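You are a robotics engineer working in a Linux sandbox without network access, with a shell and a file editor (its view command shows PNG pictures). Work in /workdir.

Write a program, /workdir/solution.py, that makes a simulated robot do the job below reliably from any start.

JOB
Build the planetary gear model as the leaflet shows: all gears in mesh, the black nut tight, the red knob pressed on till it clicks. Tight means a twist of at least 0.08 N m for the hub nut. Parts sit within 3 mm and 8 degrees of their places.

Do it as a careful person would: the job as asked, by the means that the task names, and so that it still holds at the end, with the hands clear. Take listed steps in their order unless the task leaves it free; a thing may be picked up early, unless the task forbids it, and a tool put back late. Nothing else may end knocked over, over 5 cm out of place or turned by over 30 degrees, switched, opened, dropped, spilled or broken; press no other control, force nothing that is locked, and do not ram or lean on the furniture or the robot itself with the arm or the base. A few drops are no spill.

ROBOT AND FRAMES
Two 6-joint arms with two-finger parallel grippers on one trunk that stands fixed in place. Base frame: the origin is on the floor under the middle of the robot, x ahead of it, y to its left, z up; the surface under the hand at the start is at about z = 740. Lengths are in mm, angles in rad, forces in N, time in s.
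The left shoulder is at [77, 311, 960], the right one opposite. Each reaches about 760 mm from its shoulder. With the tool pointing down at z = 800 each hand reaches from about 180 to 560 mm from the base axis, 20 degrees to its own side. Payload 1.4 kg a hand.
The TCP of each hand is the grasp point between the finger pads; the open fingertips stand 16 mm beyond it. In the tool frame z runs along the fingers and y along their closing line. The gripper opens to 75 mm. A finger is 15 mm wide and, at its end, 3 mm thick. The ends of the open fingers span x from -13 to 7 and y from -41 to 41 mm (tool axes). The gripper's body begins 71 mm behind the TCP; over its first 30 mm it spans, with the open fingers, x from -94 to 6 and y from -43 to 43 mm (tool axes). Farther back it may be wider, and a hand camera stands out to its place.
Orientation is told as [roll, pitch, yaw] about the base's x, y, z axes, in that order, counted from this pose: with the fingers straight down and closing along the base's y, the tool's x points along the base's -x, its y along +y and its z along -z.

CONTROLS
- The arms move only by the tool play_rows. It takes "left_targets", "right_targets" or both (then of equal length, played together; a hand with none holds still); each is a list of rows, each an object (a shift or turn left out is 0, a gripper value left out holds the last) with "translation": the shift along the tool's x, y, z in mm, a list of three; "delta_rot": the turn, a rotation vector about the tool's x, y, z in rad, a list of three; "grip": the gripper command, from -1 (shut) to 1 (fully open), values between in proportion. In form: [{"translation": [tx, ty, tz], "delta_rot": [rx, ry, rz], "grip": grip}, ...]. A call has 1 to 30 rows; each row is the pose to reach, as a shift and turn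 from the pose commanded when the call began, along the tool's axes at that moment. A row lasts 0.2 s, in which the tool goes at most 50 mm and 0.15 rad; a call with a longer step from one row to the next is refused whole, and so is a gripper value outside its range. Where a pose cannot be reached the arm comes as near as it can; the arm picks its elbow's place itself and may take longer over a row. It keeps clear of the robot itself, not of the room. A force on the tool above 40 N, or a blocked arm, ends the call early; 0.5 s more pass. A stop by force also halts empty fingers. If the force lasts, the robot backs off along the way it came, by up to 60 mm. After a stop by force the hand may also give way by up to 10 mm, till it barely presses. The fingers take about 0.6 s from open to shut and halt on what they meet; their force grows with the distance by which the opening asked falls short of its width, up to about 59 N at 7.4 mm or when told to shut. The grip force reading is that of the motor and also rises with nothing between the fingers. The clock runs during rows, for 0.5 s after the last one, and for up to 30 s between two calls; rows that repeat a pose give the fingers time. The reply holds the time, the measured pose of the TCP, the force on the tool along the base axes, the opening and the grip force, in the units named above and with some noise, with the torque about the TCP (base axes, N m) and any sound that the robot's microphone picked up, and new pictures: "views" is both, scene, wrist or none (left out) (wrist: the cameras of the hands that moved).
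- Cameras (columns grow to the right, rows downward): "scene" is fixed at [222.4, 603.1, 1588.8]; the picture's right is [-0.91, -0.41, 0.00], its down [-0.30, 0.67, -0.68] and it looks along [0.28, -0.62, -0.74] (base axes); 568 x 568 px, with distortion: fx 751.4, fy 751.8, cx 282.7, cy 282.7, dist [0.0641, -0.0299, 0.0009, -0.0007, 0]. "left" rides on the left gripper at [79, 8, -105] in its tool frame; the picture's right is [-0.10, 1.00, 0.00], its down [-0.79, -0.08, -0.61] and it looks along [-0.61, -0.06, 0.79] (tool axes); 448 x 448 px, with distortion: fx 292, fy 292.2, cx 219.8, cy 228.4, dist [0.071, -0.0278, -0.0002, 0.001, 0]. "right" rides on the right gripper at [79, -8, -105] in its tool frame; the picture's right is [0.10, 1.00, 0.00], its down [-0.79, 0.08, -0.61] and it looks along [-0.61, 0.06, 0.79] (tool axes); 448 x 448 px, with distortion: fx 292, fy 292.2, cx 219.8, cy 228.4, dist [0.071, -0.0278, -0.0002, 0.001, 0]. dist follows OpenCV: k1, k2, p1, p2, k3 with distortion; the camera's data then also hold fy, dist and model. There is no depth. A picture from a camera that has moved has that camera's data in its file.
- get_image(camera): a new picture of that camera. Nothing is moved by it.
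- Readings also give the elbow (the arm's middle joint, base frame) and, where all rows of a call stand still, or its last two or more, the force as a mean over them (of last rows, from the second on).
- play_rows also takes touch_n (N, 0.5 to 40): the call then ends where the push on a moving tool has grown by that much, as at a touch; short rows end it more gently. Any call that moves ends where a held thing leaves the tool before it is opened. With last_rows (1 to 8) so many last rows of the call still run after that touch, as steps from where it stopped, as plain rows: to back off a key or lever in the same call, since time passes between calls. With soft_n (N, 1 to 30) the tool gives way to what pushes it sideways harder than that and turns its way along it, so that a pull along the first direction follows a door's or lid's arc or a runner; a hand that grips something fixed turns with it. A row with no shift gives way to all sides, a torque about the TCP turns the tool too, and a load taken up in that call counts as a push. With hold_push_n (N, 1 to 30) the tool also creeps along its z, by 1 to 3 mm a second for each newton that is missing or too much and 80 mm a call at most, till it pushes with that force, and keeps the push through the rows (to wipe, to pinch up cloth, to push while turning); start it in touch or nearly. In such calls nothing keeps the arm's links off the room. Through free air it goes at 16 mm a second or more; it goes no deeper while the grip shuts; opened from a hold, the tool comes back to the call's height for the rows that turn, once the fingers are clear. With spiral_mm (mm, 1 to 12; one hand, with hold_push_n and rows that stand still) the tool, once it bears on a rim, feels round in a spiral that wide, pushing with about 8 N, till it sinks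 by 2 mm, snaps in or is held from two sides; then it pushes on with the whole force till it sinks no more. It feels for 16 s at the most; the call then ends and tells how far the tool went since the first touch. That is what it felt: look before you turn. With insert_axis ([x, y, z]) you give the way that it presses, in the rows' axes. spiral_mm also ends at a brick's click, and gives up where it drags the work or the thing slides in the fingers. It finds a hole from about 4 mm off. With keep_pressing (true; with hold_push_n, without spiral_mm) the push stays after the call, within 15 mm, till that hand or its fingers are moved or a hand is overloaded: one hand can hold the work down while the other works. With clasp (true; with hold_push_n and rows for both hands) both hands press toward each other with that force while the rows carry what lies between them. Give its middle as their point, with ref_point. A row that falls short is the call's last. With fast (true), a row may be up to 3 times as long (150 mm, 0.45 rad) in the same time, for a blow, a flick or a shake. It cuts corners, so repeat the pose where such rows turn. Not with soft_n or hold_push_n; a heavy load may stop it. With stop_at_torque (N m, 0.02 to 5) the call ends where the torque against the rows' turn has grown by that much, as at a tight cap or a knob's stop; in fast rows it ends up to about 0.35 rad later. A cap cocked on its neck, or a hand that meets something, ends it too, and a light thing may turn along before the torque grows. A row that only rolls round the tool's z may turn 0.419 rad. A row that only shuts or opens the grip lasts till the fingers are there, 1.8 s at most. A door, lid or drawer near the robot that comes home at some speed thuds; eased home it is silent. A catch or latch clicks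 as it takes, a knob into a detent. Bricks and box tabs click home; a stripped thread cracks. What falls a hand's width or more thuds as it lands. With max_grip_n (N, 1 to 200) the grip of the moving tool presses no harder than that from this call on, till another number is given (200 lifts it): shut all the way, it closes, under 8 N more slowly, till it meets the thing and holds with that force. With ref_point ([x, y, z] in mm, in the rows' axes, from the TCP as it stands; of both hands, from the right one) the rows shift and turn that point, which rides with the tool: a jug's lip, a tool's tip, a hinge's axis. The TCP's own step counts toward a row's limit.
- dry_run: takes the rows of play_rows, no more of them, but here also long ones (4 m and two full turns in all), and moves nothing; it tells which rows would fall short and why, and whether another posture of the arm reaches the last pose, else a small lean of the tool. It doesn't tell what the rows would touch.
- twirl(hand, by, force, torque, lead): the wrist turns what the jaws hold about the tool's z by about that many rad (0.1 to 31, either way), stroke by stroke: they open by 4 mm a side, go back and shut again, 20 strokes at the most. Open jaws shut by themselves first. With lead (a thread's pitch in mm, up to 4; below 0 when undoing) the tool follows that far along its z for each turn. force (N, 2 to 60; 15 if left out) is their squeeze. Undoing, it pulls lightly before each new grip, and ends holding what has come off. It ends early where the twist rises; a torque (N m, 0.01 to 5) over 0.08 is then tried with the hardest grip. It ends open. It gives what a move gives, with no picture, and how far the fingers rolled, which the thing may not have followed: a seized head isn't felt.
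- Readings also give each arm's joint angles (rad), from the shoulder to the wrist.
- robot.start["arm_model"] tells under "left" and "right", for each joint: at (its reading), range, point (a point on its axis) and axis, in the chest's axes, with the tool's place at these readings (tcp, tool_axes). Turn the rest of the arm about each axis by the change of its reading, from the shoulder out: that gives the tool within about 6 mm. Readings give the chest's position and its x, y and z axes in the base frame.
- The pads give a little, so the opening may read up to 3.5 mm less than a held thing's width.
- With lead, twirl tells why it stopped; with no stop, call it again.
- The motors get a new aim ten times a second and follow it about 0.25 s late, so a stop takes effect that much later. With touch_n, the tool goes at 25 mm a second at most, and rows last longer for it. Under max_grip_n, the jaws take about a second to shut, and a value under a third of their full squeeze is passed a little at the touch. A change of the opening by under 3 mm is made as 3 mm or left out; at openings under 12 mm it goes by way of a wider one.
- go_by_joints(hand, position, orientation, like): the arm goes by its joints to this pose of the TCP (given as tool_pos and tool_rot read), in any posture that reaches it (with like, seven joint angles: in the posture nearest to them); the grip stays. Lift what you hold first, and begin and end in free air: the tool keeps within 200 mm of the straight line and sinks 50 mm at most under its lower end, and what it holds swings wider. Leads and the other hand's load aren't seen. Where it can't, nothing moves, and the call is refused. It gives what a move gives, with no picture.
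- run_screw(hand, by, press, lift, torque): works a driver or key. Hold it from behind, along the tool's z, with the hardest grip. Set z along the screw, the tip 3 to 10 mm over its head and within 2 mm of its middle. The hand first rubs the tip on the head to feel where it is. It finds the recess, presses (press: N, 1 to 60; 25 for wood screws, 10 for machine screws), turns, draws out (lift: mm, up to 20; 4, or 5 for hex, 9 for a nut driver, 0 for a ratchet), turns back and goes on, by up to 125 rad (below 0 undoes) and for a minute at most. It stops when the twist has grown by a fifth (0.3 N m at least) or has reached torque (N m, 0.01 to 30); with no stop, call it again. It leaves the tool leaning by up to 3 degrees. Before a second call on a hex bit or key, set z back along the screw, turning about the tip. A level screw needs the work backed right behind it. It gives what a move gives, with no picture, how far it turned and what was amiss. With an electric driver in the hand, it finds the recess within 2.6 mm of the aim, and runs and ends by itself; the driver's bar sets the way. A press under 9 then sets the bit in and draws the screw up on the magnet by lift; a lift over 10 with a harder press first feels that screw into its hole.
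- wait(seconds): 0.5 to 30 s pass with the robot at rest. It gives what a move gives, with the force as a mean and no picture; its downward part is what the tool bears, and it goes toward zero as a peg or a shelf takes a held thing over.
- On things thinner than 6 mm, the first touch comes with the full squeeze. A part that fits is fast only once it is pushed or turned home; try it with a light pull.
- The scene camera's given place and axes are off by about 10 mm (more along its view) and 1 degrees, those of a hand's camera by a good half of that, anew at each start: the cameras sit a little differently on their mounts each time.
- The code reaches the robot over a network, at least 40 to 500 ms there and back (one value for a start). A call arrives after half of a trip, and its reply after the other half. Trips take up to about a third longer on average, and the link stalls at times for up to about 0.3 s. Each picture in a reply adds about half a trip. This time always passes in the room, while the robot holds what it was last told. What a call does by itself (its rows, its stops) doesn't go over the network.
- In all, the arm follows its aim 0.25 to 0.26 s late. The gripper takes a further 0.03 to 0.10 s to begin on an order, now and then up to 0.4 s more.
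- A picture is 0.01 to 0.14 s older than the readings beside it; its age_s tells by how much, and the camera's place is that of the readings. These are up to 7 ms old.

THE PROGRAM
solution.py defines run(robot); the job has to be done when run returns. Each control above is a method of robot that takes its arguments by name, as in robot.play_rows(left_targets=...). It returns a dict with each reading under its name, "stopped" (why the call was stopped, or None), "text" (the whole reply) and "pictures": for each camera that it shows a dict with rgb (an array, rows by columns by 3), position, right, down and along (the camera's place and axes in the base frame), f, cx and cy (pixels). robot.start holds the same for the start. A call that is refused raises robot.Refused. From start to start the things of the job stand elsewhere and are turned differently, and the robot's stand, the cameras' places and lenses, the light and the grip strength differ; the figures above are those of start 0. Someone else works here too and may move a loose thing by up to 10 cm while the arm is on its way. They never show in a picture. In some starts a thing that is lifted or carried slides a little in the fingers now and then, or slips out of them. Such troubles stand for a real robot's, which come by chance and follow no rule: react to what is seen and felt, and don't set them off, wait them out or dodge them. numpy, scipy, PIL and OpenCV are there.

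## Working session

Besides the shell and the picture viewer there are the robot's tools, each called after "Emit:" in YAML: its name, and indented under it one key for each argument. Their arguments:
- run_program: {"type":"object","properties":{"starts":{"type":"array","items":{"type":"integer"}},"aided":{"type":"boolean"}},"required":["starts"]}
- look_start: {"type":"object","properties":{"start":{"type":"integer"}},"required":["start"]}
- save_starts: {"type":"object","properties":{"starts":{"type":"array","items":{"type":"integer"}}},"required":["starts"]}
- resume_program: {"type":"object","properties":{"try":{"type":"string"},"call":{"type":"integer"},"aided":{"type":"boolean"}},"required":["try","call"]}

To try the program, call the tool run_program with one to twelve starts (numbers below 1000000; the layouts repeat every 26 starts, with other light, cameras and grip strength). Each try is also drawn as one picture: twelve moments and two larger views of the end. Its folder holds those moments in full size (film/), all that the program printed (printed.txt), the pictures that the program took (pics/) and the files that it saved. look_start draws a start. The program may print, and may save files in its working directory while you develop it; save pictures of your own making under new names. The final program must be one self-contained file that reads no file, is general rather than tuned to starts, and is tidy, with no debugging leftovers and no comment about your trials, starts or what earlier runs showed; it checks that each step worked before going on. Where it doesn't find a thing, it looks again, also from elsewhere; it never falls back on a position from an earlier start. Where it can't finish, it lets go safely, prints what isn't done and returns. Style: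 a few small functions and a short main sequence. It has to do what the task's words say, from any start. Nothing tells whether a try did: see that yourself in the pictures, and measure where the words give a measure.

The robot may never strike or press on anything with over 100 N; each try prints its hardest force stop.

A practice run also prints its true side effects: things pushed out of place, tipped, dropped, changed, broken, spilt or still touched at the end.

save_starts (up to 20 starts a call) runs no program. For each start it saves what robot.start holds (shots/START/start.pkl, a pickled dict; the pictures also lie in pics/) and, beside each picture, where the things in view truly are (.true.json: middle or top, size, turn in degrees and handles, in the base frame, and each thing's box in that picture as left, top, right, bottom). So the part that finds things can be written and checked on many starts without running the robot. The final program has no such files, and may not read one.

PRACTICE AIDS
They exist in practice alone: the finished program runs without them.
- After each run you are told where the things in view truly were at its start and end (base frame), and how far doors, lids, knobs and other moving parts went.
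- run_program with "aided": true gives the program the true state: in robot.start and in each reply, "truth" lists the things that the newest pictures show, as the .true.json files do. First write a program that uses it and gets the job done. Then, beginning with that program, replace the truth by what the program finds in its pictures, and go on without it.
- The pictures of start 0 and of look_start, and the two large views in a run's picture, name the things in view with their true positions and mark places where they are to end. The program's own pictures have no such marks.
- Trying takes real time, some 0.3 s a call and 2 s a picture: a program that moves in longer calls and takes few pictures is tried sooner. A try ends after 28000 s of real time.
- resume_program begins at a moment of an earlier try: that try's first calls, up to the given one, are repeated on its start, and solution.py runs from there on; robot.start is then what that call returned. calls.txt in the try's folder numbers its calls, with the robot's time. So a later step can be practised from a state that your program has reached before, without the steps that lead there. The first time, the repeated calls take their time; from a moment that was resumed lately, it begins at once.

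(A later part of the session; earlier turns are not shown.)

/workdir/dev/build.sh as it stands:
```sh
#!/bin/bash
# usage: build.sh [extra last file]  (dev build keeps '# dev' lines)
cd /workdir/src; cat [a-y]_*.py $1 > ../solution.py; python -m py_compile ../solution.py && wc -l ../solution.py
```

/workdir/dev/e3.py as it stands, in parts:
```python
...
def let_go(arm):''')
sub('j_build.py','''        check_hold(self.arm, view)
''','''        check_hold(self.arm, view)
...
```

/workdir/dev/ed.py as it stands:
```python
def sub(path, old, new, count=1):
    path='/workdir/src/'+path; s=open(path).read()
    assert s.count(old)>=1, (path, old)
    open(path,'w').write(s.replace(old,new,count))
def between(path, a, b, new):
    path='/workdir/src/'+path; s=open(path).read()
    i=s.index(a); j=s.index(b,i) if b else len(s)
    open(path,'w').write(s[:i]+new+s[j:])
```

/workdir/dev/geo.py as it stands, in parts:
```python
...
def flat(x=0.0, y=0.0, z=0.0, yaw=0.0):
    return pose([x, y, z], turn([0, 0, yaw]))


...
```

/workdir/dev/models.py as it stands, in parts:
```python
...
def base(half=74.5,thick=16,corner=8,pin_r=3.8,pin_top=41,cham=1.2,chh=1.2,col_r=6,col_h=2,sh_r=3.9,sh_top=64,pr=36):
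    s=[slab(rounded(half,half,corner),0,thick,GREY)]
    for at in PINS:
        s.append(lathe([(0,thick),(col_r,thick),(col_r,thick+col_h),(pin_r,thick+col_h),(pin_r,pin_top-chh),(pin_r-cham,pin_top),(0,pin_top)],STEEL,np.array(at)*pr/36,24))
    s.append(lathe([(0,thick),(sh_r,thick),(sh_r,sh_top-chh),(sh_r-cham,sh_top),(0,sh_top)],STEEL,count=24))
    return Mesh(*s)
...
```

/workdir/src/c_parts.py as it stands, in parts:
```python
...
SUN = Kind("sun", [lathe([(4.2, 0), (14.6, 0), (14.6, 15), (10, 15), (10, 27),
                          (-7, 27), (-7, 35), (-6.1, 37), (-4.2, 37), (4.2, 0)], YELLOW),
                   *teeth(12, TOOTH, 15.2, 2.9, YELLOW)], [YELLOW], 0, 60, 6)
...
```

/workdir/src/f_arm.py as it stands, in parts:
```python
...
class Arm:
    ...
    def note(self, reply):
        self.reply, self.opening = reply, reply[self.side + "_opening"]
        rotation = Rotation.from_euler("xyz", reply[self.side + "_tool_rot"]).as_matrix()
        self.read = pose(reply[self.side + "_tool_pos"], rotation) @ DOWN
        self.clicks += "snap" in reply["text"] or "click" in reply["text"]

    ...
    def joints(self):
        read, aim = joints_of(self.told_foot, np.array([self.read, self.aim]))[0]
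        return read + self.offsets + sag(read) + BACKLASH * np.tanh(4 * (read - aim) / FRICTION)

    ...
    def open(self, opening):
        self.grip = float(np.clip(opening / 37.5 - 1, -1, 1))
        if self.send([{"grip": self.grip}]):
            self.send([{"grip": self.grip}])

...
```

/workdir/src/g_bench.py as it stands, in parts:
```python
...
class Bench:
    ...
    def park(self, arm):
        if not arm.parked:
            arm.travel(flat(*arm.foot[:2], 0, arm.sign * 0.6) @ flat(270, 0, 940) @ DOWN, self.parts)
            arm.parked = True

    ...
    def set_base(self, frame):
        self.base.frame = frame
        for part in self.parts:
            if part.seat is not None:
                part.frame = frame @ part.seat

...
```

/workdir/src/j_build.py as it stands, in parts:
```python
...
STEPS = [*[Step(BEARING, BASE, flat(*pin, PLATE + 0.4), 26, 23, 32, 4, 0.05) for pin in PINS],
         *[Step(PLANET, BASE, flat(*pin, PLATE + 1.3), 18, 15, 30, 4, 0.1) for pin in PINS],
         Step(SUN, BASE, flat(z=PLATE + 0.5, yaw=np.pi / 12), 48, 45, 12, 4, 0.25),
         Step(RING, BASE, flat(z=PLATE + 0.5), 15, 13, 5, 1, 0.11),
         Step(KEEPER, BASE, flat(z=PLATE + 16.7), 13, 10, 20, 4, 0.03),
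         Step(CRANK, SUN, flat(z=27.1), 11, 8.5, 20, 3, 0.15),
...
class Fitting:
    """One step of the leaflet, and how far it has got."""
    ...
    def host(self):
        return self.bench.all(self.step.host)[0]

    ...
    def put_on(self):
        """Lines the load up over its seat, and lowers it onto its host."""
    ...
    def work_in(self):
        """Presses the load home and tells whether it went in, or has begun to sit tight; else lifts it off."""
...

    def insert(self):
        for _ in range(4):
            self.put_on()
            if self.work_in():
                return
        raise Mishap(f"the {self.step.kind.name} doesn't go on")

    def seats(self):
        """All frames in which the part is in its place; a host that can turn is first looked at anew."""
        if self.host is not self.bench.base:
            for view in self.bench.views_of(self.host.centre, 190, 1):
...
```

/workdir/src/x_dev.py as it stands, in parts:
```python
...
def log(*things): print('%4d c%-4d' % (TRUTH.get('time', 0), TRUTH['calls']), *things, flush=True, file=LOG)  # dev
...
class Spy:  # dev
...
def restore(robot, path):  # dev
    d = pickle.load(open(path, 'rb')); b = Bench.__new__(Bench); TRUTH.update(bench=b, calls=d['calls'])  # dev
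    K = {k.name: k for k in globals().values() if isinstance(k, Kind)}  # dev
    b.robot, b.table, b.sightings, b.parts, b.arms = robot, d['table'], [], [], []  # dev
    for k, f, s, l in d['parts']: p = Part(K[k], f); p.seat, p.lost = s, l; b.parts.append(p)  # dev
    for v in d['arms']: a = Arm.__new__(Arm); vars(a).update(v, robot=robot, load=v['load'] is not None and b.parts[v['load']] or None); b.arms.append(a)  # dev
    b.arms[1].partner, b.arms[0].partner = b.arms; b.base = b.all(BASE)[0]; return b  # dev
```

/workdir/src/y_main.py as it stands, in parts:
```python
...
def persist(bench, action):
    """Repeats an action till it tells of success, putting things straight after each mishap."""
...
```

```bash
cd /workdir/runs; grep -n "checkpoint crank" 034_start87/log.txt | head; awk '/checkpoint crank/{p=1} /checkpoint nut/{p=0} p' 034_start87/log.txt | grep -vE "land|resync| base " | cut -c1-190 | head -150
```

```text
439: 964 c506  checkpoint crank
547:1153 c592  checkpoint crank
710:1415 c698  checkpoint crank
 964 c506  checkpoint crank
 968 c509    settle 143 sun [-0.1 -0.  -0.   0.  -0.2 32.6] 0.35 col 0.60 TRUE-me [ 5.2 -0.7 -3.2] foot [754.0, 791.0] tilt 0 yaw -42.0
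 968 c509  plan crank right final cost 2.46 tilt 0.25 rolls [-0.2, -0.6]
 974 c513    notice crank ['0.63', '0.29', '0.63']
 974 c513    noticed 144 crank [ 614.3 -193.7  750. ] [ 1.2  2.4 -0.1] TRUE-me [ 1.7 -0.3  0. ] foot [740.0, 760.0] tilt 0 yaw 1.0
 974 c513  plan crank right final cost 1.46 tilt 0.24 rolls [-0.2, -0.6]
 977 c516    notice crank ['0.61', '0.26', '0.61']
 977 c516    noticed 145 crank [ 614. -194.  749.] [-0.3 -0.3 -1. ] TRUE-me [2. 0. 1.] foot [740.0, 760.0] tilt 0 yaw 1.0
 987 c519     sink [-1.2 -0.2 -2.3] [-0.1  0.3 -0.1]
 988 c520     shut 21.8 25
 995 c524    hold 146 [-0.1  0.  -0.3  0.   0.1 -0.5] 0.58
 995 c524    settle 146 sun [-0.2 -0.1  0.1 -0.3 -0.   1. ] 0.37 col 0.65 TRUE-me [ 3.1  0.6 -2.1] foot [754.0, 791.0] tilt 0 yaw -42.0
 999 c526    hold 147 [ 0.3 -0.  -0.2  0.   0.1 -0.1] 0.57
 999 c526    settle 147 sun [-0.2 -0.1  0.2 -0.2 -0.3 -0.3] 0.37 col 0.67 TRUE-me [ 3.3  0.4 -1.6] foot [754.0, 791.0] tilt 0 yaw -42.0
1004 c528    hold 148 [ 0.1 -0.  -0.1 -0.   0.2 -0. ] 0.55
1004 c528    settle 148 sun [-0.2  0.  -0.1  0.3 -0.3 -0.9] 0.37 col 0.65 TRUE-me [ 3.2  0.4 -0.5] foot [754.0, 791.0] tilt 0 yaw -42.0
1004 c528     press 0.1 [-0.   0.9  9.  -0.1  0.2  1.1] TRUE-me [ 3.6 -0.2 -1.1] foot [789.0, 810.0] tilt 1 yaw -71.0
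1011 c530    hold 149 [ 0.1  0.  -0.2  0.   0.   0.1] 0.54
1011 c530    settle 149 sun [ 0.1  0.1  0.1  0.4  0.1 -1.9] 0.34 col 0.61 TRUE-me [ 3.4  0.1 -1.1] foot [754.0, 791.0] tilt 0 yaw -44.0
1011 c530     press 0.25 [-0.1  0.9  8.9 -0.2 -0.2  2. ] TRUE-me [ 3.2 -1.5 -1.5] foot [789.0, 810.0] tilt 1 yaw -72.0
1018 c532    hold 150 [ 0.1 -0.  -0.2  0.   0.1  0. ] 0.53
1018 c532    settle 150 sun [0.2 0.1 0.1 0.4 0.3 0.7] 0.36 col 0.68 TRUE-me [ 3.4  0.2 -1.5] foot [754.0, 791.0] tilt 0 yaw -44.0
1018 c532     press 0.45 [-0.2  1.   8.9  0.1 -0.  -0.3] TRUE-me [ 3.9 -1.1 -1.8] foot [789.0, 810.0] tilt 1 yaw -74.0
1025 c534    hold 151 [ 0. -0. -0. -0.  0.  0.] 0.55
1025 c534    settle 151 sun [ 0.1  0.   0.2  0.4 -0.1 -0.6] 0.36 col 0.65 TRUE-me [ 3.3 -0.  -1.3] foot [754.0, 791.0] tilt 0 yaw -44.0
1025 c534     press 0.7 [ 0.   1.1  8.9 -0.1  0.3  0.7] TRUE-me [ 3.4 -1.6 -1.8] foot [789.0, 809.0] tilt 1 yaw -73.0
1031 c539    hold 152 [-0.1 -0.   0.1  0.   0.1 -0.1] 0.60
1031 c539    settle 152 sun [0.1 0.1 0.1 0.1 0.3 0.1] 0.37 col 0.71 TRUE-me [ 4.1  0.6 -1.6] foot [754.0, 791.0] tilt 0 yaw -44.0
1035 c541    hold 153 [ 0.1  0.  -0.1  0.  -0.1  0.1] 0.56
1035 c541    settle 153 sun [ 0.1  0.1  0.2 -0.2  0.4  0.4] 0.37 col 0.70 TRUE-me [ 3.6  0.1 -1.6] foot [754.0, 791.0] tilt 0 yaw -44.0
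1039 c543    hold 154 [ 0.1  0.  -0.2 -0.   0.   0.1] 0.57
1039 c543    settle 154 sun [ 0.   0.1  0.2 -0.1  0.6 -0.1] 0.38 col 0.73 TRUE-me [ 3.6  0.3 -0.8] foot [754.0, 791.0] tilt 0 yaw -44.0
1039 c543     press 0.1 [ 1.6  0.5 10.8 -0.1 -0.3  0.5] TRUE-me [ 4.  -0.8 -1.2] foot [791.0, 811.0] tilt 0 yaw -73.0
1046 c545    hold 155 [ 0.  -0.  -0.   0.   0.1 -0. ] 0.55
1046 c545    settle 155 sun [ 0.1  0.1  0.1 -0.1  0.5  0.4] 0.36 col 0.72 TRUE-me [ 3.3  0.3 -1.2] foot [754.0, 791.0] tilt 0 yaw -44.0
1046 c545     press 0.25 [ 2.5 -0.6 10.9 -0.2 -0.4 -0.2] TRUE-me [ 3.  -0.7 -1.9] foot [791.0, 812.0] tilt 1 yaw -73.0
1053 c547    hold 156 [-0.   0.  -0.  -0.   0.1  0. ] 0.57
1053 c547    settle 156 sun [ 0.   0.   0.1  0.4 -0.2 -0.6] 0.35 col 0.70 TRUE-me [ 3.8  0.6 -1.2] foot [754.0, 791.0] tilt 0 yaw -44.0
1053 c547     press 0.45 [ 2.9 -0.3 10.8 -0.6  0.3  0.8] TRUE-me [ 4.  -0.6 -1.7] foot [791.0, 811.0] tilt 1 yaw -73.0
1060 c549    hold 157 [ 0. -0. -0. -0. -0.  0.] 0.56
1060 c549    settle 157 sun [-0.   0.   0.   0.2  0.1 -0.2] 0.40 col 0.71 TRUE-me [ 4.2  1.  -1.2] foot [754.0, 791.0] tilt 0 yaw -44.0
1060 c549     press 0.7 [ 1.9 -0.4 11.  -0.2 -0.6  0.8] TRUE-me [ 4.5 -1.1 -1.9] foot [791.0, 811.0] tilt 1 yaw -73.0
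1066 c554    hold 158 [-0.2  0.   0.2 -0.1 -0.1  0. ] 0.59
1066 c554    settle 158 sun [ 0.  -0.   0.2 -0.2  0.6  0.5] 0.37 col 0.66 TRUE-me [ 3.9  0.6 -2. ] foot [754.0, 791.0] tilt 0 yaw -44.0
1070 c556    hold 159 [ 0.1 -0.  -0.   0.   0.  -0. ] 0.56
1070 c556    settle 159 sun [ 0.   0.   0.3 -0.2  0.3  0.2] 0.37 col 0.74 TRUE-me [ 3.6  0.3 -1.8] foot [754.0, 791.0] tilt 0 yaw -44.0
1075 c558    hold 160 [-0.   0.  -0.1  0.   0.1  0.1] 0.56
1075 c558    settle 160 sun [ 0.1  0.1  0.2  0.2  0.4 -0.4] 0.38 col 0.59 TRUE-me [ 3.6  0.4 -0.9] foot [754.0, 791.0] tilt 0 yaw -44.0
1075 c558     press 0.1 [-0.3  0.9  9.   0.1  0.1  0.6] TRUE-me [ 3.9 -1.  -1.3] foot [789.0, 809.0] tilt 1 yaw -73.0
1082 c560    hold 161 [ 0.  -0.1 -0.   0.1  0.  -0.1] 0.56
1082 c560    settle 161 sun [ 0.1  0.1  0.1  0.4 -0.  -0.2] 0.37 col 0.70 TRUE-me [ 3.2  0.6 -1.5] foot [754.0, 791.0] tilt 0 yaw -44.0
1082 c560     press 0.25 [-0.1  1.1  9.1 -0.1  0.6  0.4] TRUE-me [ 3.6 -0.8 -2. ] foot [789.0, 809.0] tilt 1 yaw -74.0
1089 c562    hold 162 [ 0.   0.1 -0.1 -0.   0.1  0.1] 0.56
1089 c562    settle 162 sun [ 0.1  0.   0.1  0.2  0.2 -0. ] 0.36 col 0.64 TRUE-me [ 3.2  0.5 -1.2] foot [754.0, 791.0] tilt 0 yaw -44.0
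1089 c562     press 0.45 [-0.2  1.1  9.1  0.2 -0.   0.4] TRUE-me [ 3.7 -1.  -1.8] foot [789.0, 810.0] tilt 1 yaw -73.0
1095 c564    hold 163 [ 0. -0. -0. -0.  0.  0.] 0.54
1095 c564    settle 163 sun [ 0.1  0.1  0.1  0.3  0.2 -0. ] 0.37 col 0.63 TRUE-me [ 2.8 -0.  -1.4] foot [754.0, 791.0] tilt 0 yaw -44.0
1095 c564     press 0.7 [-0.2  1.1  9.1 -0.1  0.2  0.5] TRUE-me [ 3.2 -1.6 -2. ] foot [789.0, 809.0] tilt 0 yaw -73.0
1102 c569    hold 164 [-0.2 -0.   0.2  0.  -0.1 -0.2] 0.55
1102 c569    settle 164 sun [ 0.1  0.   0.3 -0.1  0.4  0.6] 0.38 col 0.65 TRUE-me [ 3.8  0.7 -1.7] foot [754.0, 791.0] tilt 0 yaw -44.0
1106 c571    hold 165 [ 0.1 -0.  -0.1  0.   0.   0. ] 0.56
1106 c571    settle 165 sun [ 0.1  0.   0.2 -0.   0.3 -0. ] 0.36 col 0.73 TRUE-me [ 3.5  0.4 -1.6] foot [754.0, 791.0] tilt 0 yaw -44.0
1110 c573    hold 166 [ 0.1  0.  -0.1 -0.   0.1  0. ] 0.57
1110 c573    settle 166 sun [-0.   0.1  0.1 -0.1  0.2 -0.6] 0.36 col 0.69 TRUE-me [ 3.8  0.3 -0.7] foot [754.0, 791.0] tilt 0 yaw -44.0
1110 c573     press 0.1 [ 1.4 -0.5 11.   0.1  0.1  1.1] TRUE-me [ 3.3 -1.8 -1.2] foot [791.0, 811.0] tilt 1 yaw -73.0
1117 c575    hold 167 [-0.  0.  0.  0.  0.  0.] 0.56
1117 c575    settle 167 sun [0.1 0.1 0.1 0.  0.2 0.4] 0.37 col 0.74 TRUE-me [ 3.2  0.2 -1.1] foot [754.0, 791.0] tilt 0 yaw -44.0
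1117 c575     press 0.25 [ 2.  -1.1 10.9 -0.3 -0.1 -0.1] TRUE-me [ 3.6 -1.3 -1.7] foot [791.0, 811.0] tilt 1 yaw -74.0
1124 c577    hold 168 [ 0.  -0.1 -0.1  0.   0.  -0. ] 0.56
1124 c577    settle 168 sun [ 0.1  0.1  0.2 -0.4  0.5  0.1] 0.39 col 0.74 TRUE-me [ 3.1  0.3 -1.2] foot [754.0, 791.0] tilt 0 yaw -44.0
1124 c577     press 0.45 [ 1.6 -1.4 10.9  0.2 -0.4 -0. ] TRUE-me [ 3.7 -1.  -1.9] foot [791.0, 811.0] tilt 1 yaw -73.0
1131 c579    hold 169 [ 0.   0.   0.  -0.   0.1  0. ] 0.59
1131 c579    settle 169 sun [ 0.1  0.1  0.  -0.3  0.6 -0.5] 0.39 col 0.68 TRUE-me [ 3.   0.  -1.3] foot [754.0, 791.0] tilt 0 yaw -44.0
1131 c579     press 0.7 [ 2.1 -0.8 11.  -0.2 -0.3  0.7] TRUE-me [ 3.  -1.8 -2. ] foot [791.0, 812.0] tilt 0 yaw -73.0
1133 c580  MISHAP Mishap("the crank doesn't go on") 
1140 c585    hold 170 [-0.1  0.1  0.2  0.  -0.1  0.1] 0.60
1144 c586     put [ 1.   1.1 -1.  -0.  -0.  -0. ]
1153 c592  checkpoint crank
1156 c595    settle 171 sun [ 0.2 -0.1  0.1  0.   0.2  1.2] 0.32 col 0.56 TRUE-me [ 5.8  0.1 -2.9] foot [754.0, 791.0] tilt 0 yaw -44.0
1156 c595  plan crank right final cost 0.82 tilt 0.00 rolls [-0.2, 0.4]
1162 c599    notice nut ['0.59', '0.61']
1162 c599    noticed 172 nut [ 419.7 -126.   747.1] [-1.4 -2.6 -2. ] TRUE-me [ 2.3 -1.  -0.1] foot [740.0, 755.0] tilt 0 yaw 164.0
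1162 c599    notice knob ['0.64', '0.39', '0.64']
1162 c599    noticed 172 knob [ 419.2 -347.1  749.1] [ 2.1  0.4 -0.5] TRUE-me [ 1.8  0.1 -0.1] foot [740.0, 758.0] tilt 90 yaw 88.0
1162 c599    notice crank ['0.67', '0.18', '0.67']
1162 c599    noticed 172 crank [ 409.9 -241.7  750.9] [ 0.8 -0.7  0.9] TRUE-me [ 2.1 -0.3 -0.9] foot [740.0, 760.0] tilt 0 yaw 0.0
1162 c599  plan crank right final cost -0.24 tilt 0.00 rolls [-0.2, 0.4]
1165 c602    notice nut ['0.54', '0.54']
1165 c602    noticed 173 nut [ 420.3 -125.8  747.4] [0.6 0.1 0.3] TRUE-me [ 1.7 -1.2 -0.4] foot [740.0, 755.0] tilt 0 yaw 164.0
1165 c602    notice knob ['0.64', '0.34', '0.66']
1165 c602    noticed 173 knob [ 418.5 -346.5  749.9] [-0.6  0.6  0.8] TRUE-me [ 2.5 -0.5 -0.9] foot [740.0, 758.0] tilt 90 yaw 88.0
1165 c602    notice crank ['0.64', '0.28', '0.64']
1165 c602    noticed 173 crank [ 410.1 -241.6  750.7] [ 0.3  0.1 -0.2] TRUE-me [ 1.9 -0.4 -0.7] foot [740.0, 760.0] tilt 0 yaw 0.0
1172 c604     sink [-0.4 -0.  -1.1] [0.1 0.1 0.1]
1173 c605     shut 21.8 25
1179 c609    hold 174 [ 0.5 -0.1 -0.2 -0.  -0.8 -1.2] 0.53
1179 c609    settle 174 sun [ 0.1 -0.1  0.   0.4  0.1  0.2] 0.31 col 0.47 TRUE-me [ 6.4  1.1 -2.8] foot [754.0, 791.0] tilt 0 yaw -44.0
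1183 c611    hold 175 [ 0.   0.  -0.1 -0.  -0.5  0.1] 0.52
1183 c611    settle 175 sun [ 0.  -0.1 -0.   0.5  0.1  0. ] 0.30 col 0.52 TRUE-me [ 5.   0.9 -2.5] foot [754.0, 791.0] tilt 0 yaw -44.0
1187 c613    hold 176 [-0.1  0.   0.3 -0.1  0.6  0. ] 0.50
1187 c613    settle 176 sun [-0.   0.  -0.1  0.2 -0.2 -1.2] 0.24 col 0.22 TRUE-me [ 4.9  0.8 -1.9] foot [754.0, 791.0] tilt 0 yaw -44.0
1187 c613     press 0.1 [0.5 0.2 7.9 0.8 0.6 0.1] TRUE-me [ 4.2  0.7 -1.1] foot [788.0, 810.0] tilt 2 yaw -12.0
1194 c615    hold 177 [ 0.   0.   0.1 -0.1 -0.   0.1] 0.49
1194 c615    settle 177 sun [-0.  -0.  -0.2  0.4 -0.3 -1. ] 0.25 col 0.22 TRUE-me [ 4.9  1.  -2.3] foot [754.0, 791.0] tilt 0 yaw -44.0
1194 c615     press 0.25 [ 0.4  0.2  7.8  0.2  0.4 -0.4] TRUE-me [ 4.3 -0.1 -1.7] foot [788.0, 810.0] tilt 1 yaw -13.0
1201 c617    hold 178 [-0.2 -0.   0.1 -0.   0.1  0.1] 0.50
1201 c617    settle 178 sun [-0.1 -0.  -0.3  0.2 -0.4 -0.1] 0.25 col 0.25 TRUE-me [ 4.9 -0.2 -2.1] foot [754.0, 791.0] tilt 0 yaw -43.0
1201 c617     press 0.45 [ 0.3 -0.2  7.7  0.3  0.2 -0.5] TRUE-me [ 4.4  0.1 -1.6] foot [789.0, 810.0] tilt 1 yaw -13.0
1208 c619    hold 179 [-0.   0.   0.1 -0.   0.2  0. ] 0.50
1208 c619    settle 179 sun [-0.1 -0.2 -0.1  0.8 -0.2 -0.4] 0.25 col 0.25 TRUE-me [ 5.   0.3 -2.4] foot [754.0, 791.0] tilt 0 yaw -43.0
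1208 c619     press 0.7 [ 0.4 -0.1  7.6  0.1  0.6 -0.2] TRUE-me [ 4.4  0.2 -1.4] foot [788.0, 810.0] tilt 1 yaw -13.0
1215 c621    hold 180 [ 0.  -0.   0.1 -0.  -0.2 -0. ] 0.51
1215 c621    settle 180 sun [-0.1 -0.1 -0.3  0.3 -0.6 -0.3] 0.27 col 0.29 TRUE-me [ 5.   0.1 -2. ] foot [754.0, 791.0] tilt 0 yaw -44.0
1215 c621     press 1 [ 0.3 -0.2  7.6  0.3 -0.3 -0.1] TRUE-me [ 4.6  0.2 -1.6] foot [789.0, 809.0] tilt 1 yaw -13.0
1222 c623    hold 181 [-0.1  0.   0.   0.   0.2  0.1] 0.50
1222 c623    settle 181 sun [-0.1 -0.1 -0.2  0.6 -0.3 -0. ] 0.26 col 0.25 TRUE-me [ 4.8  0.2 -2.3] foot [754.0, 791.0] tilt 0 yaw -44.0
1222 c623     press 1 [ 0.4 -0.1  7.5 -0.2  0.4 -0.4] TRUE-me [ 4.2  0.2 -1.4] foot [789.0, 809.0] tilt 1 yaw -13.0
1229 c625    hold 182 [ 0.1 -0.  -0.1 -0.   0.1 -0. ] 0.50
1229 c625    settle 182 sun [-0.1 -0.1 -0.2  0.1 -0.3 -0.2] 0.27 col 0.27 TRUE-me [ 5.  -0.1 -2.1] foot [754.0, 791.0] tilt 0 yaw -44.0
1229 c625     press None [ 0.3 -0.1  7.6  0.3  0.3 -0.3] TRUE-me [ 4.6  0.2 -1.4] foot [789.0, 810.0] tilt 1 yaw -13.0
1234 c629    hold 183 [ 0.1 -0.  -0.3 -0.  -0.3  0.1] 0.54
1234 c629    settle 183 sun [-0.2 -0.1 -0.2  0.5 -0.3 -0.6] 0.31 col 0.50 TRUE-me [ 6.3 -0.  -3.1] foot [754.0, 791.0] tilt 0 yaw -44.0
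1238 c631    hold 184 [ 0.1  0.  -0.2 -0.  -0.4  0.1] 0.51
1238 c631    settle 184 sun [-0.2 -0.  -0.3  0.3 -0.2 -0.1] 0.33 col 0.53 TRUE-me [ 5.3  0.7 -2.1] foot [754.0, 791.0] tilt 0 yaw -44.0
1242 c633    hold 185 [-0.   0.   0.2  0.   0.5 -0. ] 0.48
1242 c633    settle 185 sun [-0.3  0.1 -0.5 -0.  -1.2 -0.1] 0.29 col 0.30 TRUE-me [ 4.7  0.6 -1.3] foot [754.0, 791.0] tilt 0 yaw -44.0
1242 c633     press 0.1 [-0.3  0.3  7.9  0.4  0.3  0.2] TRUE-me [ 4.3 -0.3 -1.2] foot [788.0, 810.0] tilt 1 yaw -13.0
1249 c635    hold 186 [-0.  -0.   0.  -0.   0.1 -0. ] 0.47
1249 c635    settle 186 sun [-0.3  0.  -0.5 -0.  -1.1  0.3] 0.26 col 0.35 TRUE-me [ 4.3  1.  -1.7] foot [754.0, 791.0] tilt 0 yaw -44.0
1249 c635     press 0.25 [-0.4  0.1  7.8  0.1  0.6 -0.4] TRUE-me [ 4.   0.4 -1.4] foot [788.0, 810.0] tilt 1 yaw -13.0
1256 c637    hold 187 [-0.1  0.   0.1 -0.   0.   0.1] 0.50
1256 c637    settle 187 sun [-0.3  0.  -0.5 -0.  -1.   0.1] 0.27 col 0.34 TRUE-me [ 4.4  0.8 -1.9] foot [754.0, 791.0] tilt 0 yaw -44.0
1256 c637     press 0.45 [-0.4  0.1  7.8  0.5  0.2 -0.4] TRUE-me [ 4.2  0.2 -1.8] foot [788.0, 810.0] tilt 1 yaw -13.0
1263 c639    hold 188 [ 0.   0.   0.  -0.   0.   0.1] 0.52
1263 c639    settle 188 sun [-0.3 -0.  -0.5  0.5 -0.9 -0.1] 0.29 col 0.35 TRUE-me [ 4.3  1.2 -1.9] foot [754.0, 791.0] tilt 0 yaw -44.0
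1263 c639     press 0.7 [-0.3  0.2  7.8  0.1  0.5 -0.7] TRUE-me [ 4.1  0.4 -1.6] foot [788.0, 810.0] tilt 1 yaw -14.0
1270 c641    hold 189 [-0.  -0.   0.1 -0.1  0.2 -0. ] 0.53
1270 c641    settle 189 sun [-0.3 -0.  -0.5  0.4 -0.8 -0.3] 0.30 col 0.32 TRUE-me [ 4.2  0.9 -1.9] foot [754.0, 791.0] tilt 0 yaw -44.0
1270 c641     press 1 [-0.4  0.1  7.8  0.6  0.3 -0.4] TRUE-me [ 4.1  0.2 -1.6] foot [788.0, 810.0] tilt 1 yaw -13.0
1277 c643    hold 190 [ 0.   0.  -0.1 -0.   0.   0.1] 0.51
1277 c643    settle 190 sun [-0.3 -0.  -0.5  0.1 -1.1 -0.5] 0.28 col 0.38 TRUE-me [ 4.1  0.3 -1.9] foot [754.0, 791.0] tilt 0 yaw -44.0
1277 c643     press 1 [-0.3  0.2  7.8 -0.4  0.5 -0.4] TRUE-me [ 3.8 -0.6 -1.7] foot [789.0, 809.0] tilt 1 yaw -13.0
1284 c645    hold 191 [-0.  -0.   0.1 -0.   0.1 -0.1] 0.50
1284 c645    settle 191 sun [-0.2  0.  -0.2  0.4  0.   0.3] 0.26 col 0.37 TRUE-me [ 3.9  0.6 -1.9] foot [754.0, 791.0] tilt 0 yaw -44.0
1284 c645     press None [-0.3  0.1  7.8  0.3  0.5 -0.3] TRUE-me [ 4.1 -0.1 -1.3] foot [789.0, 809.0] tilt 1 yaw -13.0
1289 c649    hold 192 [-0.  -0.  -0.2 -0.  -0.4  0.1] 0.50
1289 c649    settle 192 sun [-0.1 -0.1 -0.2  0.2 -0.2 -0.8] 0.30 col 0.48 TRUE-me [ 4.4  0.2 -3.4] foot [754.0, 791.0] tilt 0 yaw -44.0
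1293 c651    hold 193 [-0.   0.1 -0.   0.  -0.4  0.1] 0.54
1293 c651    settle 193 sun [-0.2 -0.  -0.4  0.5 -0.4  0.9] 0.33 col 0.55 TRUE-me [ 4.4  1.  -1.9] foot [754.0, 791.0] tilt 0 yaw -44.0
1297 c653    hold 194 [ 0.  -0.   0.2  0.   0.5 -0.1] 0.51
```

View /workdir/runs/034_start87/film.png

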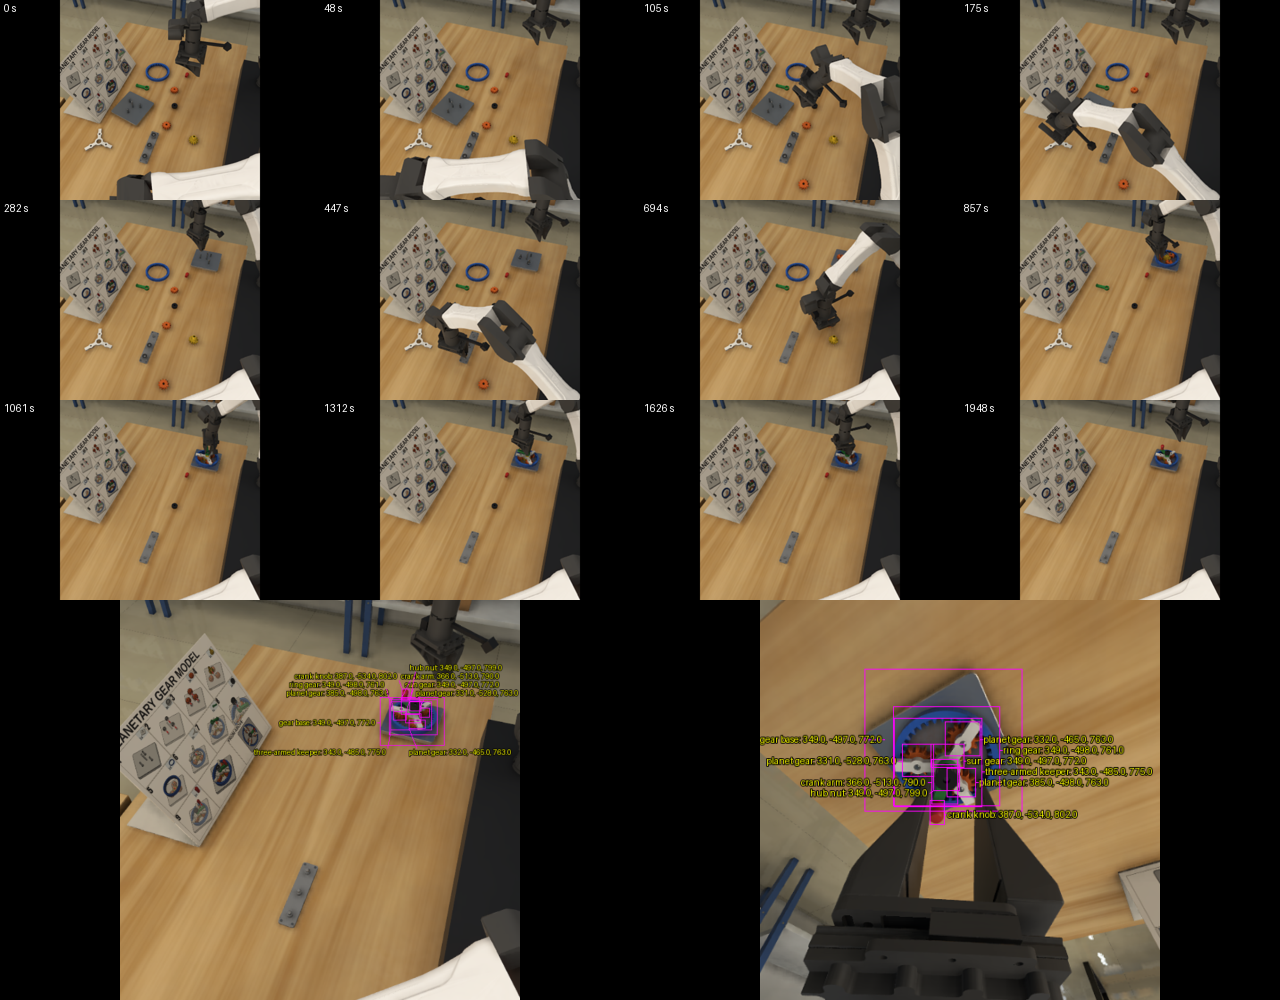

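```bash
cd /workdir/runs; cat > ../dev/steps.py <<'E'
import sys,glob,re
for d in sorted(glob.glob('/workdir/runs/%s_start*'%sys.argv[1])):
    out=[];cur=None
    for l in open(d+'/log.txt'):
        m=re.match(r' *(\d+) c\d+ +checkpoint (.*)',l)
        if m:
            if cur: out.append('%s:%d%s'%(cur[0][:3],int(m[1])-cur[1],'*'*max(cur[2]-1,0)+('' if cur[2] else '-')))
            cur=[m[2].replace('the ',''),int(m[1]),0]
        elif ' press 0.1 ' in l: cur[2]+=1
    print(d[-2:],' '.join(out))
E
python ../dev/steps.py 034; python ../dev/steps.py 030; grep -h "tight" 034*/log.txt | cut -c1-160
```

```text
75 bas:186- bea:65- bea:62 bea:61 bea:61 pla:42- pla:48 pla:52 pla:26- pla:33- pla:57 sun:56 rin:38- rin:19- rin:58 kee:55 cra:50 nut:35- nut:53 bas:283- kno:44- kno:67
76 bas:235- bea:103- bea:45- bea:80 bea:43- bea:82 bea:44- bea:82 pla:65 pla:66 pla:47- pla:73 sun:50- sun:75 rin:73 kee:47- kee:84 cra:62 nut:62 bas:332- kno:51- kno:35- kno:93
77 bas:229- bea:96- bea:76 bea:75 bea:52- bea:84 pla:48- pla:76 pla:64 pla:47- pla:71 sun:87 rin:40- rin:46- rin:69 kee:50- kee:76 cra:59 nut:59 bas:333- kno:49- kno:79
78 bas:196- bea:76- bea:69 bea:35- bea:69 bea:38- bea:69 pla:48- pla:53 pla:38- pla:60 pla:43- pla:60 sun:43- sun:64 rin:60 kee:39- kee:52 cra:38- cra:50 nut:48 bas:278- kno:42- kno:68
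79 bas:188- bea:113* bea:0- bea:61 bea:38- bea:58 pla:57 pla:48- pla:47 pla:42- pla:56 sun:37- sun:60 rin:58 kee:40- kee:51 cra:48- cra:50 nut:32- nut:44 bas:273- kno:48- kno:38- kno:71
81 bas:242- bea:72 bea:75 bea:63 pla:46- pla:55 pla:71 pla:45- pla:54 sun:42- sun:69 rin:80 kee:57 cra:49- cra:65 nut:55 bas:296- kno:53- kno:83
82 bas:188- bea:65- bea:63 bea:60 bea:65 pla:50 pla:55 pla:73 sun:56 rin:38- rin:60 kee:37- kee:52 cra:50 nut:40- nut:54 bas:287- kno:42- kno:67
83 bas:181- bea:70 bea:36- bea:77 bea:36- bea:67 pla:49 pla:58 pla:37- pla:56 sun:58 rin:41- rin:60 kee:43- kee:56 cra:53 nut:47 bas:277- kno:42- kno:47- kno:63
84 bas:180- bea:22- bea:46- bea:66 bea:67 bea:64 pla:56 pla:46- pla:51 pla:55 sun:75 rin:46- rin:63 kee:45- kee:55 cra:40- cra:64 nut:69 bas:277- kno:48- kno:53- kno:71
85 bas:174- bea:67- bea:62 bea:59 bea:59 pla:33- pla:51 pla:55 pla:52 sun:58 rin:38- rin:60 kee:49 cra:38- cra:60 nut:35- nut:54 bas:284- kno:42- kno:66
86 bas:188- bea:98- bea:65 bea:63 bea:62 pla:52 pla:54 pla:32- pla:36- pla:69 sun:64 rin:44- rin:60 kee:58 cra:40- cra:52 nut:36- nut:52 bas:274- kno:46- kno:48- kno:64
87 bas:180- bea:71- bea:68 bea:38- bea:68 bea:36- bea:70 pla:50 pla:54 pla:39- pla:60 sun:61 rin:62 kee:49- kee:58 cra:189*** cra:262*** cra:47 nut:49 bas:279- kno:43- kno:46- kno:68
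61 par:174- bea:70- bea:66 bea:39- bea:69 bea:36- bea:71 pla:57 pla:56 pla:36- pla:64 sun:60 rin:52 kee:52- kee:50 cra:49 nut:51 nut:271- kno:39- kno:45- kno:83
62 par:196- bea:64 bea:104* bea:0- bea:65 pla:74 pla:61 pla:27- pla:37- pla:20- pla:59 sun:64 rin:64 kee:43- kee:59 cra:48 nut:54 nut:281- kno:52- kno:66
64 par:206- bea:79- bea:71 bea:145* bea:20- bea:96 bea:5- bea:102- bea:101- bea:10- bea:8- bea:9- bea:8- bea:8- bea:98- bea:11- bea:97- bea:111-
65 par:181- bea:81- bea:24- bea:80- bea:63 bea:54 bea:53 pla:49 pla:36- pla:47 pla:51 sun:36- sun:54 rin:36- rin:51 kee:51 cra:45- cra:51 nut:32- nut:53 nut:274- kno:42- kno:71
67 par:191- bea:62 bea:60 bea:62 pla:71 pla:52 pla:108- pla:30- pla:43- pla:49 sun:41- sun:56 rin:42- rin:64 kee:126** cra:84 nut:35- nut:53 nut:277- kno:44- kno:48- kno:49- kno:69
68 par:174- bea:111- bea:64 bea:60 bea:58 pla:52 pla:39- pla:48 pla:41- pla:55 sun:55 rin:61 kee:52 cra:54 nut:49 nut:278- kno:47- kno:55- kno:43- kno:70
69 par:183- bea:71 bea:35- bea:66 bea:37- bea:66 pla:36- pla:54 pla:26- pla:36- pla:46 pla:29- pla:35- pla:54 sun:43- sun:53 rin:60 kee:40- kee:51 cra:43- cra:47 nut:46 nut:281- kno:43- kno:62
70 par:187- bea:78- bea:33- bea:64 bea:35- bea:65 bea:35- bea:66 pla:61 pla:48- pla:55 pla:41- pla:56 sun:40- sun:71 rin:40- rin:54 kee:38- kee:50 cra:33- cra:46 nut:45 nut:273- kno:41- kno:70
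71 par:191- bea:79- bea:68 bea:41- bea:72 bea:38- bea:70 pla:56 pla:45- pla:66 pla:42- pla:59 sun:45- sun:65 rin:64 kee:48- kee:60 cra:51 nut:54 nut:292- kno:45- kno:53- kno:99*
72 par:204- bea:80 bea:44- bea:74 bea:41- bea:73 pla:46- pla:44- pla:60 pla:62 pla:34- pla:18- pla:41- pla:23- pla:19- pla:8- pla:8- pla:8- pla:8- pla:8- pla:8- pla:12-
73 par:186- bea:96- bea:68 bea:70- bea:63 bea:65 pla:54 pla:48- pla:51 pla:37- pla:57 sun:53 rin:56 kee:43- kee:54 cra:48 nut:49 nut:268- kno:57- kno:64
74 par:188- bea:61 bea:66 bea:62 pla:36- pla:39- pla:50 pla:40- pla:48 pla:52 sun:62 rin:41- rin:61 kee:46 cra:43- cra:50 nut:56 nut:277- kno:45- kno:49- kno:67
1334 c718     tight [0.09, 0.09, 0.07, 0.05, 0.08, 0.05, 0.07, 0.07, 0.08, 0.11, 0.17, 0.67] 0.08
1742 c746     tight [0.07, 0.11, 0.11, 0.08, 0.06, 0.09, 0.09, 0.08, 0.15, 0.22, 0.23, 0.64] 0.08
1729 c733     tight [0.05, 0.11, 0.09, 0.09, 0.05, 0.07, 0.05, 0.03, 0.08, 0.11, 0.21, 0.63] 0.08
1518 c770     tight [0.07, 0.09, 0.06, 0.14, 0.12, 0.08, 0.08, 0.11, 0.16, 0.17, 0.18, 0.67] 0.09
1395 c746     tight [0.09, 0.14, 0.11, 0.13, 0.1, 0.1, 0.1, 0.06, 0.1, 0.13, 0.22, 0.57] 0.1
1428 c655     tight [0.1, 0.07, 0.07, 0.07, 0.07, 0.09, 0.07, 0.08, 0.09, 0.15, 0.22, 0.6] 0.08
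1286 c684     tight [0.07, 0.07, 0.11, 0.07, 0.08, 0.05, 0.13, 0.08, 0.13, 0.18, 0.27, 0.5] 0.09
1295 c689     tight [0.11, 0.07, 0.13, 0.09, 0.1, 0.08, 0.09, 0.08, 0.15, 0.25, 0.26, 0.74] 0.10500000000000001
1380 c685     tight [0.05, 0.07, 0.05, 0.08, 0.09, 0.11, 0.08, 0.1, 0.06, 0.12, 0.2, 0.42] 0.09
1282 c690     tight [0.09, 0.05, 0.07, 0.06, 0.08, 0.07, 0.07, 0.08, 0.08, 0.14, 0.23, 0.69] 0.08
1394 c721     tight [0.06, 0.11, 0.05, 0.09, 0.04, 0.09, 0.08, 0.09, 0.06, 0.18, 0.2, 0.75] 0.08
1783 c884     tight [0.06, 0.09, 0.08, 0.09, 0.07, 0.1, 0.07, 0.07, 0.1, 0.18, 0.28, 0.7] 0.09
```

```bash
cd /workdir/runs; awk '/checkpoint knob/{p=1} p' 034_start76/log.txt | grep -vE "land|resync| base " | cut -c1-170 | head -70
```

```text
1750 c750  checkpoint knob
1757 c753    settle 178 crank [-0.2  0.2 -0.3  1.4  2.8 -1.6] 0.60 col 0.94 TRUE-me [1.8 3.2 0.8] foot [778.0, 802.0] tilt 3 yaw -19.0
1757 c753  plan knob right [ 430. -220.  740.] cost 3.80 tilt 0.65 rolls [0.9, 0.9]
1767 c757    notice knob ['0.67', '0.46', '0.67']
1767 c757    noticed 179 knob [ 472.7 -341.9  749.4] [0.2 1.9 2.1] TRUE-me [-4.7 -0.1 -0.4] foot [740.0, 758.0] tilt 90 yaw -108.0
1767 c757  plan knob right [ 430. -220.  740.] cost 2.54 tilt 0.61 rolls [0.9, 0.9]
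1771 c760    notice knob ['0.67', '0.39', '0.67']
1771 c760    noticed 180 knob [ 472.7 -342.   748.4] [-0.1 -0.1 -1. ] TRUE-me [-4.7  0.   0.6] foot [740.0, 758.0] tilt 90 yaw -108.0
1779 c762     sink [ 0.3 -1.  -1.2] [-0.4 -0.4  0.3]
1780 c763     shut 17.6 18.8
1791 c768    hold 181 [-0.9 -0.1 -0.7  0.   1.1  0.2] 0.74
1796 c769     put [ 1.4 -1.8  3.  -0.  -0.  -0. ]
1801 c772  checkpoint knob
1810 c776    settle 182 crank [-0.1  0.2 -0.3  1.6  2.7  0.1] 0.60 col 0.94 TRUE-me [2.2 2.9 1. ] foot [778.0, 802.0] tilt 3 yaw -19.0
1810 c776  plan knob right final cost 0.32 tilt 0.00 rolls [0.0, -0.1]
1816 c779    notice knob ['0.63', '0.31', '0.63']
1816 c779    noticed 183 knob [ 428.9 -217.8  753.5] [0.3 0.4 0.5] TRUE-me [ 0.1  0.8 -0.5] foot [740.0, 766.0] tilt 0 yaw -118.0
1816 c779  plan knob right final cost -0.72 tilt 0.01 rolls [0.0, -0.1]
1820 c782    notice knob ['0.61', '0.34', '0.62']
1820 c782    noticed 184 knob [ 428.4 -217.8  752. ] [-0.5  0.  -1.5] TRUE-me [0.6 0.8 1. ] foot [740.0, 766.0] tilt 0 yaw -118.0
1828 c784     sink [-1.  -0.  -0.9] [ 0.1 -0.1 -0. ]
1829 c785     shut 0.0 18.8
1831 c786  MISHAP Mishap('the fingers missed the knob') 
1836 c789  checkpoint knob
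1839 c792    notice knob ['0.61', '0.33', '0.20']
1839 c792    noticed 185 knob [ 380.5 -192.2  752.8] [-47.9  25.5   0.8] TRUE-me [ 1.5 -0.8  0.2] foot [740.0, 766.0] tilt 0 yaw -118.0
1846 c796    settle 186 crank [-0.2  0.2 -0.3  0.4  2.8 -0.4] 0.60 col 0.94 TRUE-me [ 2.2  2.1 -0.3] foot [778.0, 802.0] tilt 3 yaw -19.0
1846 c796  plan knob right final cost 0.69 tilt 0.05 rolls [-1.5, -0.1]
1854 c799    notice knob ['0.61', '0.37', '0.62']
1854 c799    noticed 187 knob [ 381.5 -192.5  755. ] [ 1.1 -0.3  2.2] TRUE-me [ 0.5 -0.5 -2. ] foot [740.0, 766.0] tilt 0 yaw -118.0
1854 c799  plan knob right final cost -0.49 tilt 0.01 rolls [-1.5, -0.1]
1857 c802    notice knob ['0.64', '0.37', '0.65']
1857 c802    noticed 188 knob [ 381.6 -192.1  753. ] [ 0.1  0.4 -2.1] TRUE-me [ 0.4 -0.9  0. ] foot [740.0, 766.0] tilt 0 yaw -118.0
1865 c804     sink [0.2 0.1 0.8] [ 0.3 -0.3 -0.1]
1866 c805     shut 17.4 18.8
1875 c809    hold 189 [ 0.6 -0.1 -0.2 -0.  -0.3 -0.1] 0.65
1875 c809    settle 189 crank [-0.1  0.2 -0.4  1.5  2.8  0.2] 0.60 col 0.97 TRUE-me [1.2 2.1 0.9] foot [778.0, 802.0] tilt 3 yaw -19.0
1880 c811    hold 190 [-0.   0.  -0.  -0.1 -0.4  0.1] 0.65
1880 c811    settle 190 crank [-0.1  0.2 -0.5  1.2  1.9  0.1] 0.61 col 0.95 TRUE-me [-0.1  2.7  0.9] foot [778.0, 802.0] tilt 3 yaw -19.0
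1885 c813    hold 191 [ 0.1 -0.1 -0.   0.1  0.1  0. ] 0.65
1885 c813    settle 191 crank [-0.1  0.2 -0.4  1.   1.4 -0.2] 0.60 col 0.97 TRUE-me [0.2 2.8 1.1] foot [778.0, 802.0] tilt 4 yaw -19.0
1885 c813     press 0.1 [ 0.  -0.1  0.7  0.1  0.9  0.3] TRUE-me [-0.3  2.5  1.3] foot [789.0, 816.0] tilt 2 yaw -78.0
1893 c815    hold 192 [ 0.1  0.  -0.1  0.1  0.   0.2] 0.63
1893 c815    settle 192 crank [ 0.1  0.  -0.3  1.7  1.4  1.2] 0.61 col 0.96 TRUE-me [1.1 1.9 0.5] foot [778.0, 802.0] tilt 3 yaw -18.0
1893 c815     press 0.25 [ 0.1  0.   1.2 -0.7  0.3 -1.5] TRUE-me [1.5 2.  0.3] foot [790.0, 816.0] tilt 2 yaw -78.0
1901 c817    hold 193 [ 0.  -0.  -0.   0.1  0.2 -0.1] 0.63
1901 c817    settle 193 crank [ 0.1  0.1 -0.3  1.2  1.3  1.2] 0.59 col 0.94 TRUE-me [1.  1.  0.2] foot [777.0, 802.0] tilt 4 yaw -17.0
1901 c817     press 0.45 [ 0.1 -0.1  0.3  0.5  0.3 -1.1] TRUE-me [ 1.2  1.8 -0.2] foot [789.0, 816.0] tilt 2 yaw -77.0
1909 c819    hold 194 [ 0.   0.  -0.   0.1 -0.1  0.1] 0.63
1909 c819    settle 194 crank [ 0.1  0.1 -0.3  1.2  1.3 -0.1] 0.60 col 0.94 TRUE-me [1.1 1.5 0.4] foot [777.0, 802.0] tilt 4 yaw -17.0
1909 c819     press 0.7 [ 0.1 -0.2  0.4 -0.3 -0.  -0.2] TRUE-me [1.5 2.2 0.8] foot [789.0, 816.0] tilt 1 yaw -76.0
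1917 c820     robot: ['heard: snap']
1917 c821    hold 195 [ 0.3  0.  -0.4  0.1  2.7 -0.1] 0.65
1917 c821    settle 195 crank [ 0.   0.1 -0.3  1.   1.3 -0. ] 0.57 col 0.92 TRUE-me [1.  0.6 0.3] foot [777.0, 803.0] tilt 5 yaw -17.0
1917 c821     press 1 [-0.3 -0.1 -1.3  1.4  2.4  0.3] TRUE-me [1.2 0.6 0.5] foot [787.0, 815.0] tilt 5 yaw -76.0
1923 c825    settle 196 crank [-0.   0.   0.  -0.6 -0.1  0.4] 0.56 col 0.92 TRUE-me [ 1.6  0.5 -2.5] foot [778.0, 802.0] tilt 3 yaw -17.0
1923 c825    settle 196 knob [-0.1 -0.3 -0.6  1.5  1.1 -0.2] 0.59 col 0.92 TRUE-me [ 2.2  1.2 -3. ] foot [788.0, 815.0] tilt 3 yaw -76.0
1929 c827  checkpoint end
```

```bash
cd /workdir/dev; python - <<'E'
from ed import *
sub('j_build.py','''    def insert(self):
        for _ in range(4):
            self.put_on()
            if self.work_in():
                return
''','''    def insert(self):
        """Puts the load in. If the crank doesn't go on, the sun's hexagon may be turned a tooth farther than it seems."""
        for _ in range(4):
            self.put_on()
            if self.work_in():
                return
            if self.host.kind is SUN:
                self.host.seat = self.host.seat @ flat(yaw=-np.copysign(np.pi / 6, self.arm.joints[5]))
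                self.bench.set_base(self.bench.base.frame)
''')
E
grep -n " 506 \|^506\|^50[5-7]" ../runs/034_start87/calls.txt | head -5; ls ../runs/034_start87/c05*; cat > ../src/z_res.py <<'E'
def run(robot):
    bench = restore(Spy(robot), '/workdir/runs/034_start87/c0506.pkl')
    for arm in bench.arms: arm.note(robot.start); arm.unsure = True
    for p in bench.parts: p.home = p.seat is not None
    persist(bench, Fitting(bench, STEPS[9]).attempt)
    for arm in bench.arms: bench.park(arm)
E
./build.sh z_res.py; python - <<'E'
from lib import *
import inspect
print(inspect.getsource(vload)); print(inspect.getsource(zoom)); print(inspect.getsource(overlay)); print(inspect.getsource(grid))
E
cat t17.py | head -30
```

```text
505:505 964.1 s play_rows
506:506 964.2 s get_image
507:507 966.1 s play_rows
../runs/034_start87/c0506.pkl
../runs/034_start87/c0592.pkl
1768 ../solution.py
def vload(run,n):
    d=pickle.load(open(f'/workdir/runs/{run}/v%03d.pkl'%n,'rb'))
    v=View(dict(rgb=d['rgb'],f=d['focal'][0],fy=d['focal'][1],cx=d['centre'][0],cy=d['centre'][1],dist=d['dist'],position=d['pose'][:3,3],right=d['pose'][:3,0],down=d['pose'][:3,1],along=d['pose'][:3,2]),d['wood'] if 'wood' in d else wood_in(pickle.load(open(f'/workdir/runs/{run}/v%03d.pkl'%(1 if d['side']=='right' else 7),'rb'))['rgb'][:150]))
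    v.d=d; v.tool=d['tool']; v.opening=d['opening']; v.number=n; v.joints=d['joints']
    v.blockers=[(fingers(v.opening),v.tool),(BODY,v.tool)]
    K={k.name:k for k in globals().values() if isinstance(k,Kind)}
    v.parts=[Part(K[k],f) for k,f in d['parts'] if k in K]; v.load=d['load'] and Part(K[d['load'][0]],v.tool@d['load'][1])
    return v

def zoom(im,c,r,k):
    M=np.array([[k,0,k*(r-c[0])],[0,k,k*(r-c[1])]],float)
    return cv2.warpAffine(im,M,(int(2*r*k),int(2*r*k)),flags=cv2.INTER_CUBIC)

def overlay(view,items,others=(),size=400,r=None,bright=1.0):
    at=np.concatenate([Edges(view,m,f,others,spacing=1.2).at for m,f in items])
    if not len(at): at=np.array([[0,0],[447,447.]])
    c=(at.max(0)+at.min(0))/2; r=r or (at.max(0)-at.min(0)).max()/2+6; k=size/2/r
    im=cv2.warpAffine((255*(view.rgb/255.)**bright).astype(np.uint8),np.array([[k,0,k*(r-c[0])],[0,k,k*(r-c[1])]]),(size,size),flags=cv2.INTER_CUBIC)
    for u,v in (at-c+r)*k: cv2.circle(im,(int(u*16),int(v*16)),11,(0,255,255),-1,cv2.LINE_AA,4)
    return im

def grid(ims,cols,name='/workdir/view/a.png'):
    h=max(i.shape[0] for i in ims); w=max(i.shape[1] for i in ims)
    ims=[np.pad(i,((0,h-i.shape[0]),(0,w-i.shape[1]),(0,0))) for i in ims]
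    while len(ims)%cols: ims.append(np.zeros_like(ims[0]))
    Image.fromarray(np.vstack([np.hstack(ims[i:i+cols]) for i in range(0,len(ims),cols)])).save(name)

from lib import *
import re,lib
lib.log=lambda *a:None
def fake(v):
    b=Bench.__new__(Bench); b.parts=v.parts
    for p,s in zip(b.parts,v.d['seats']): p.seat=s; p.home=s is not None
    b.base=b.all(BASE)[0]; a=FakeArm(); a.load=v.d['load'] and min(b.all(v.load.kind),key=lambda p:(p.seat is not None)); a.hold=v.d['load'] and v.d['load'][1]; a.foot=v.d['foot']; v.arm=a; b.arms=[a]
    return b
```

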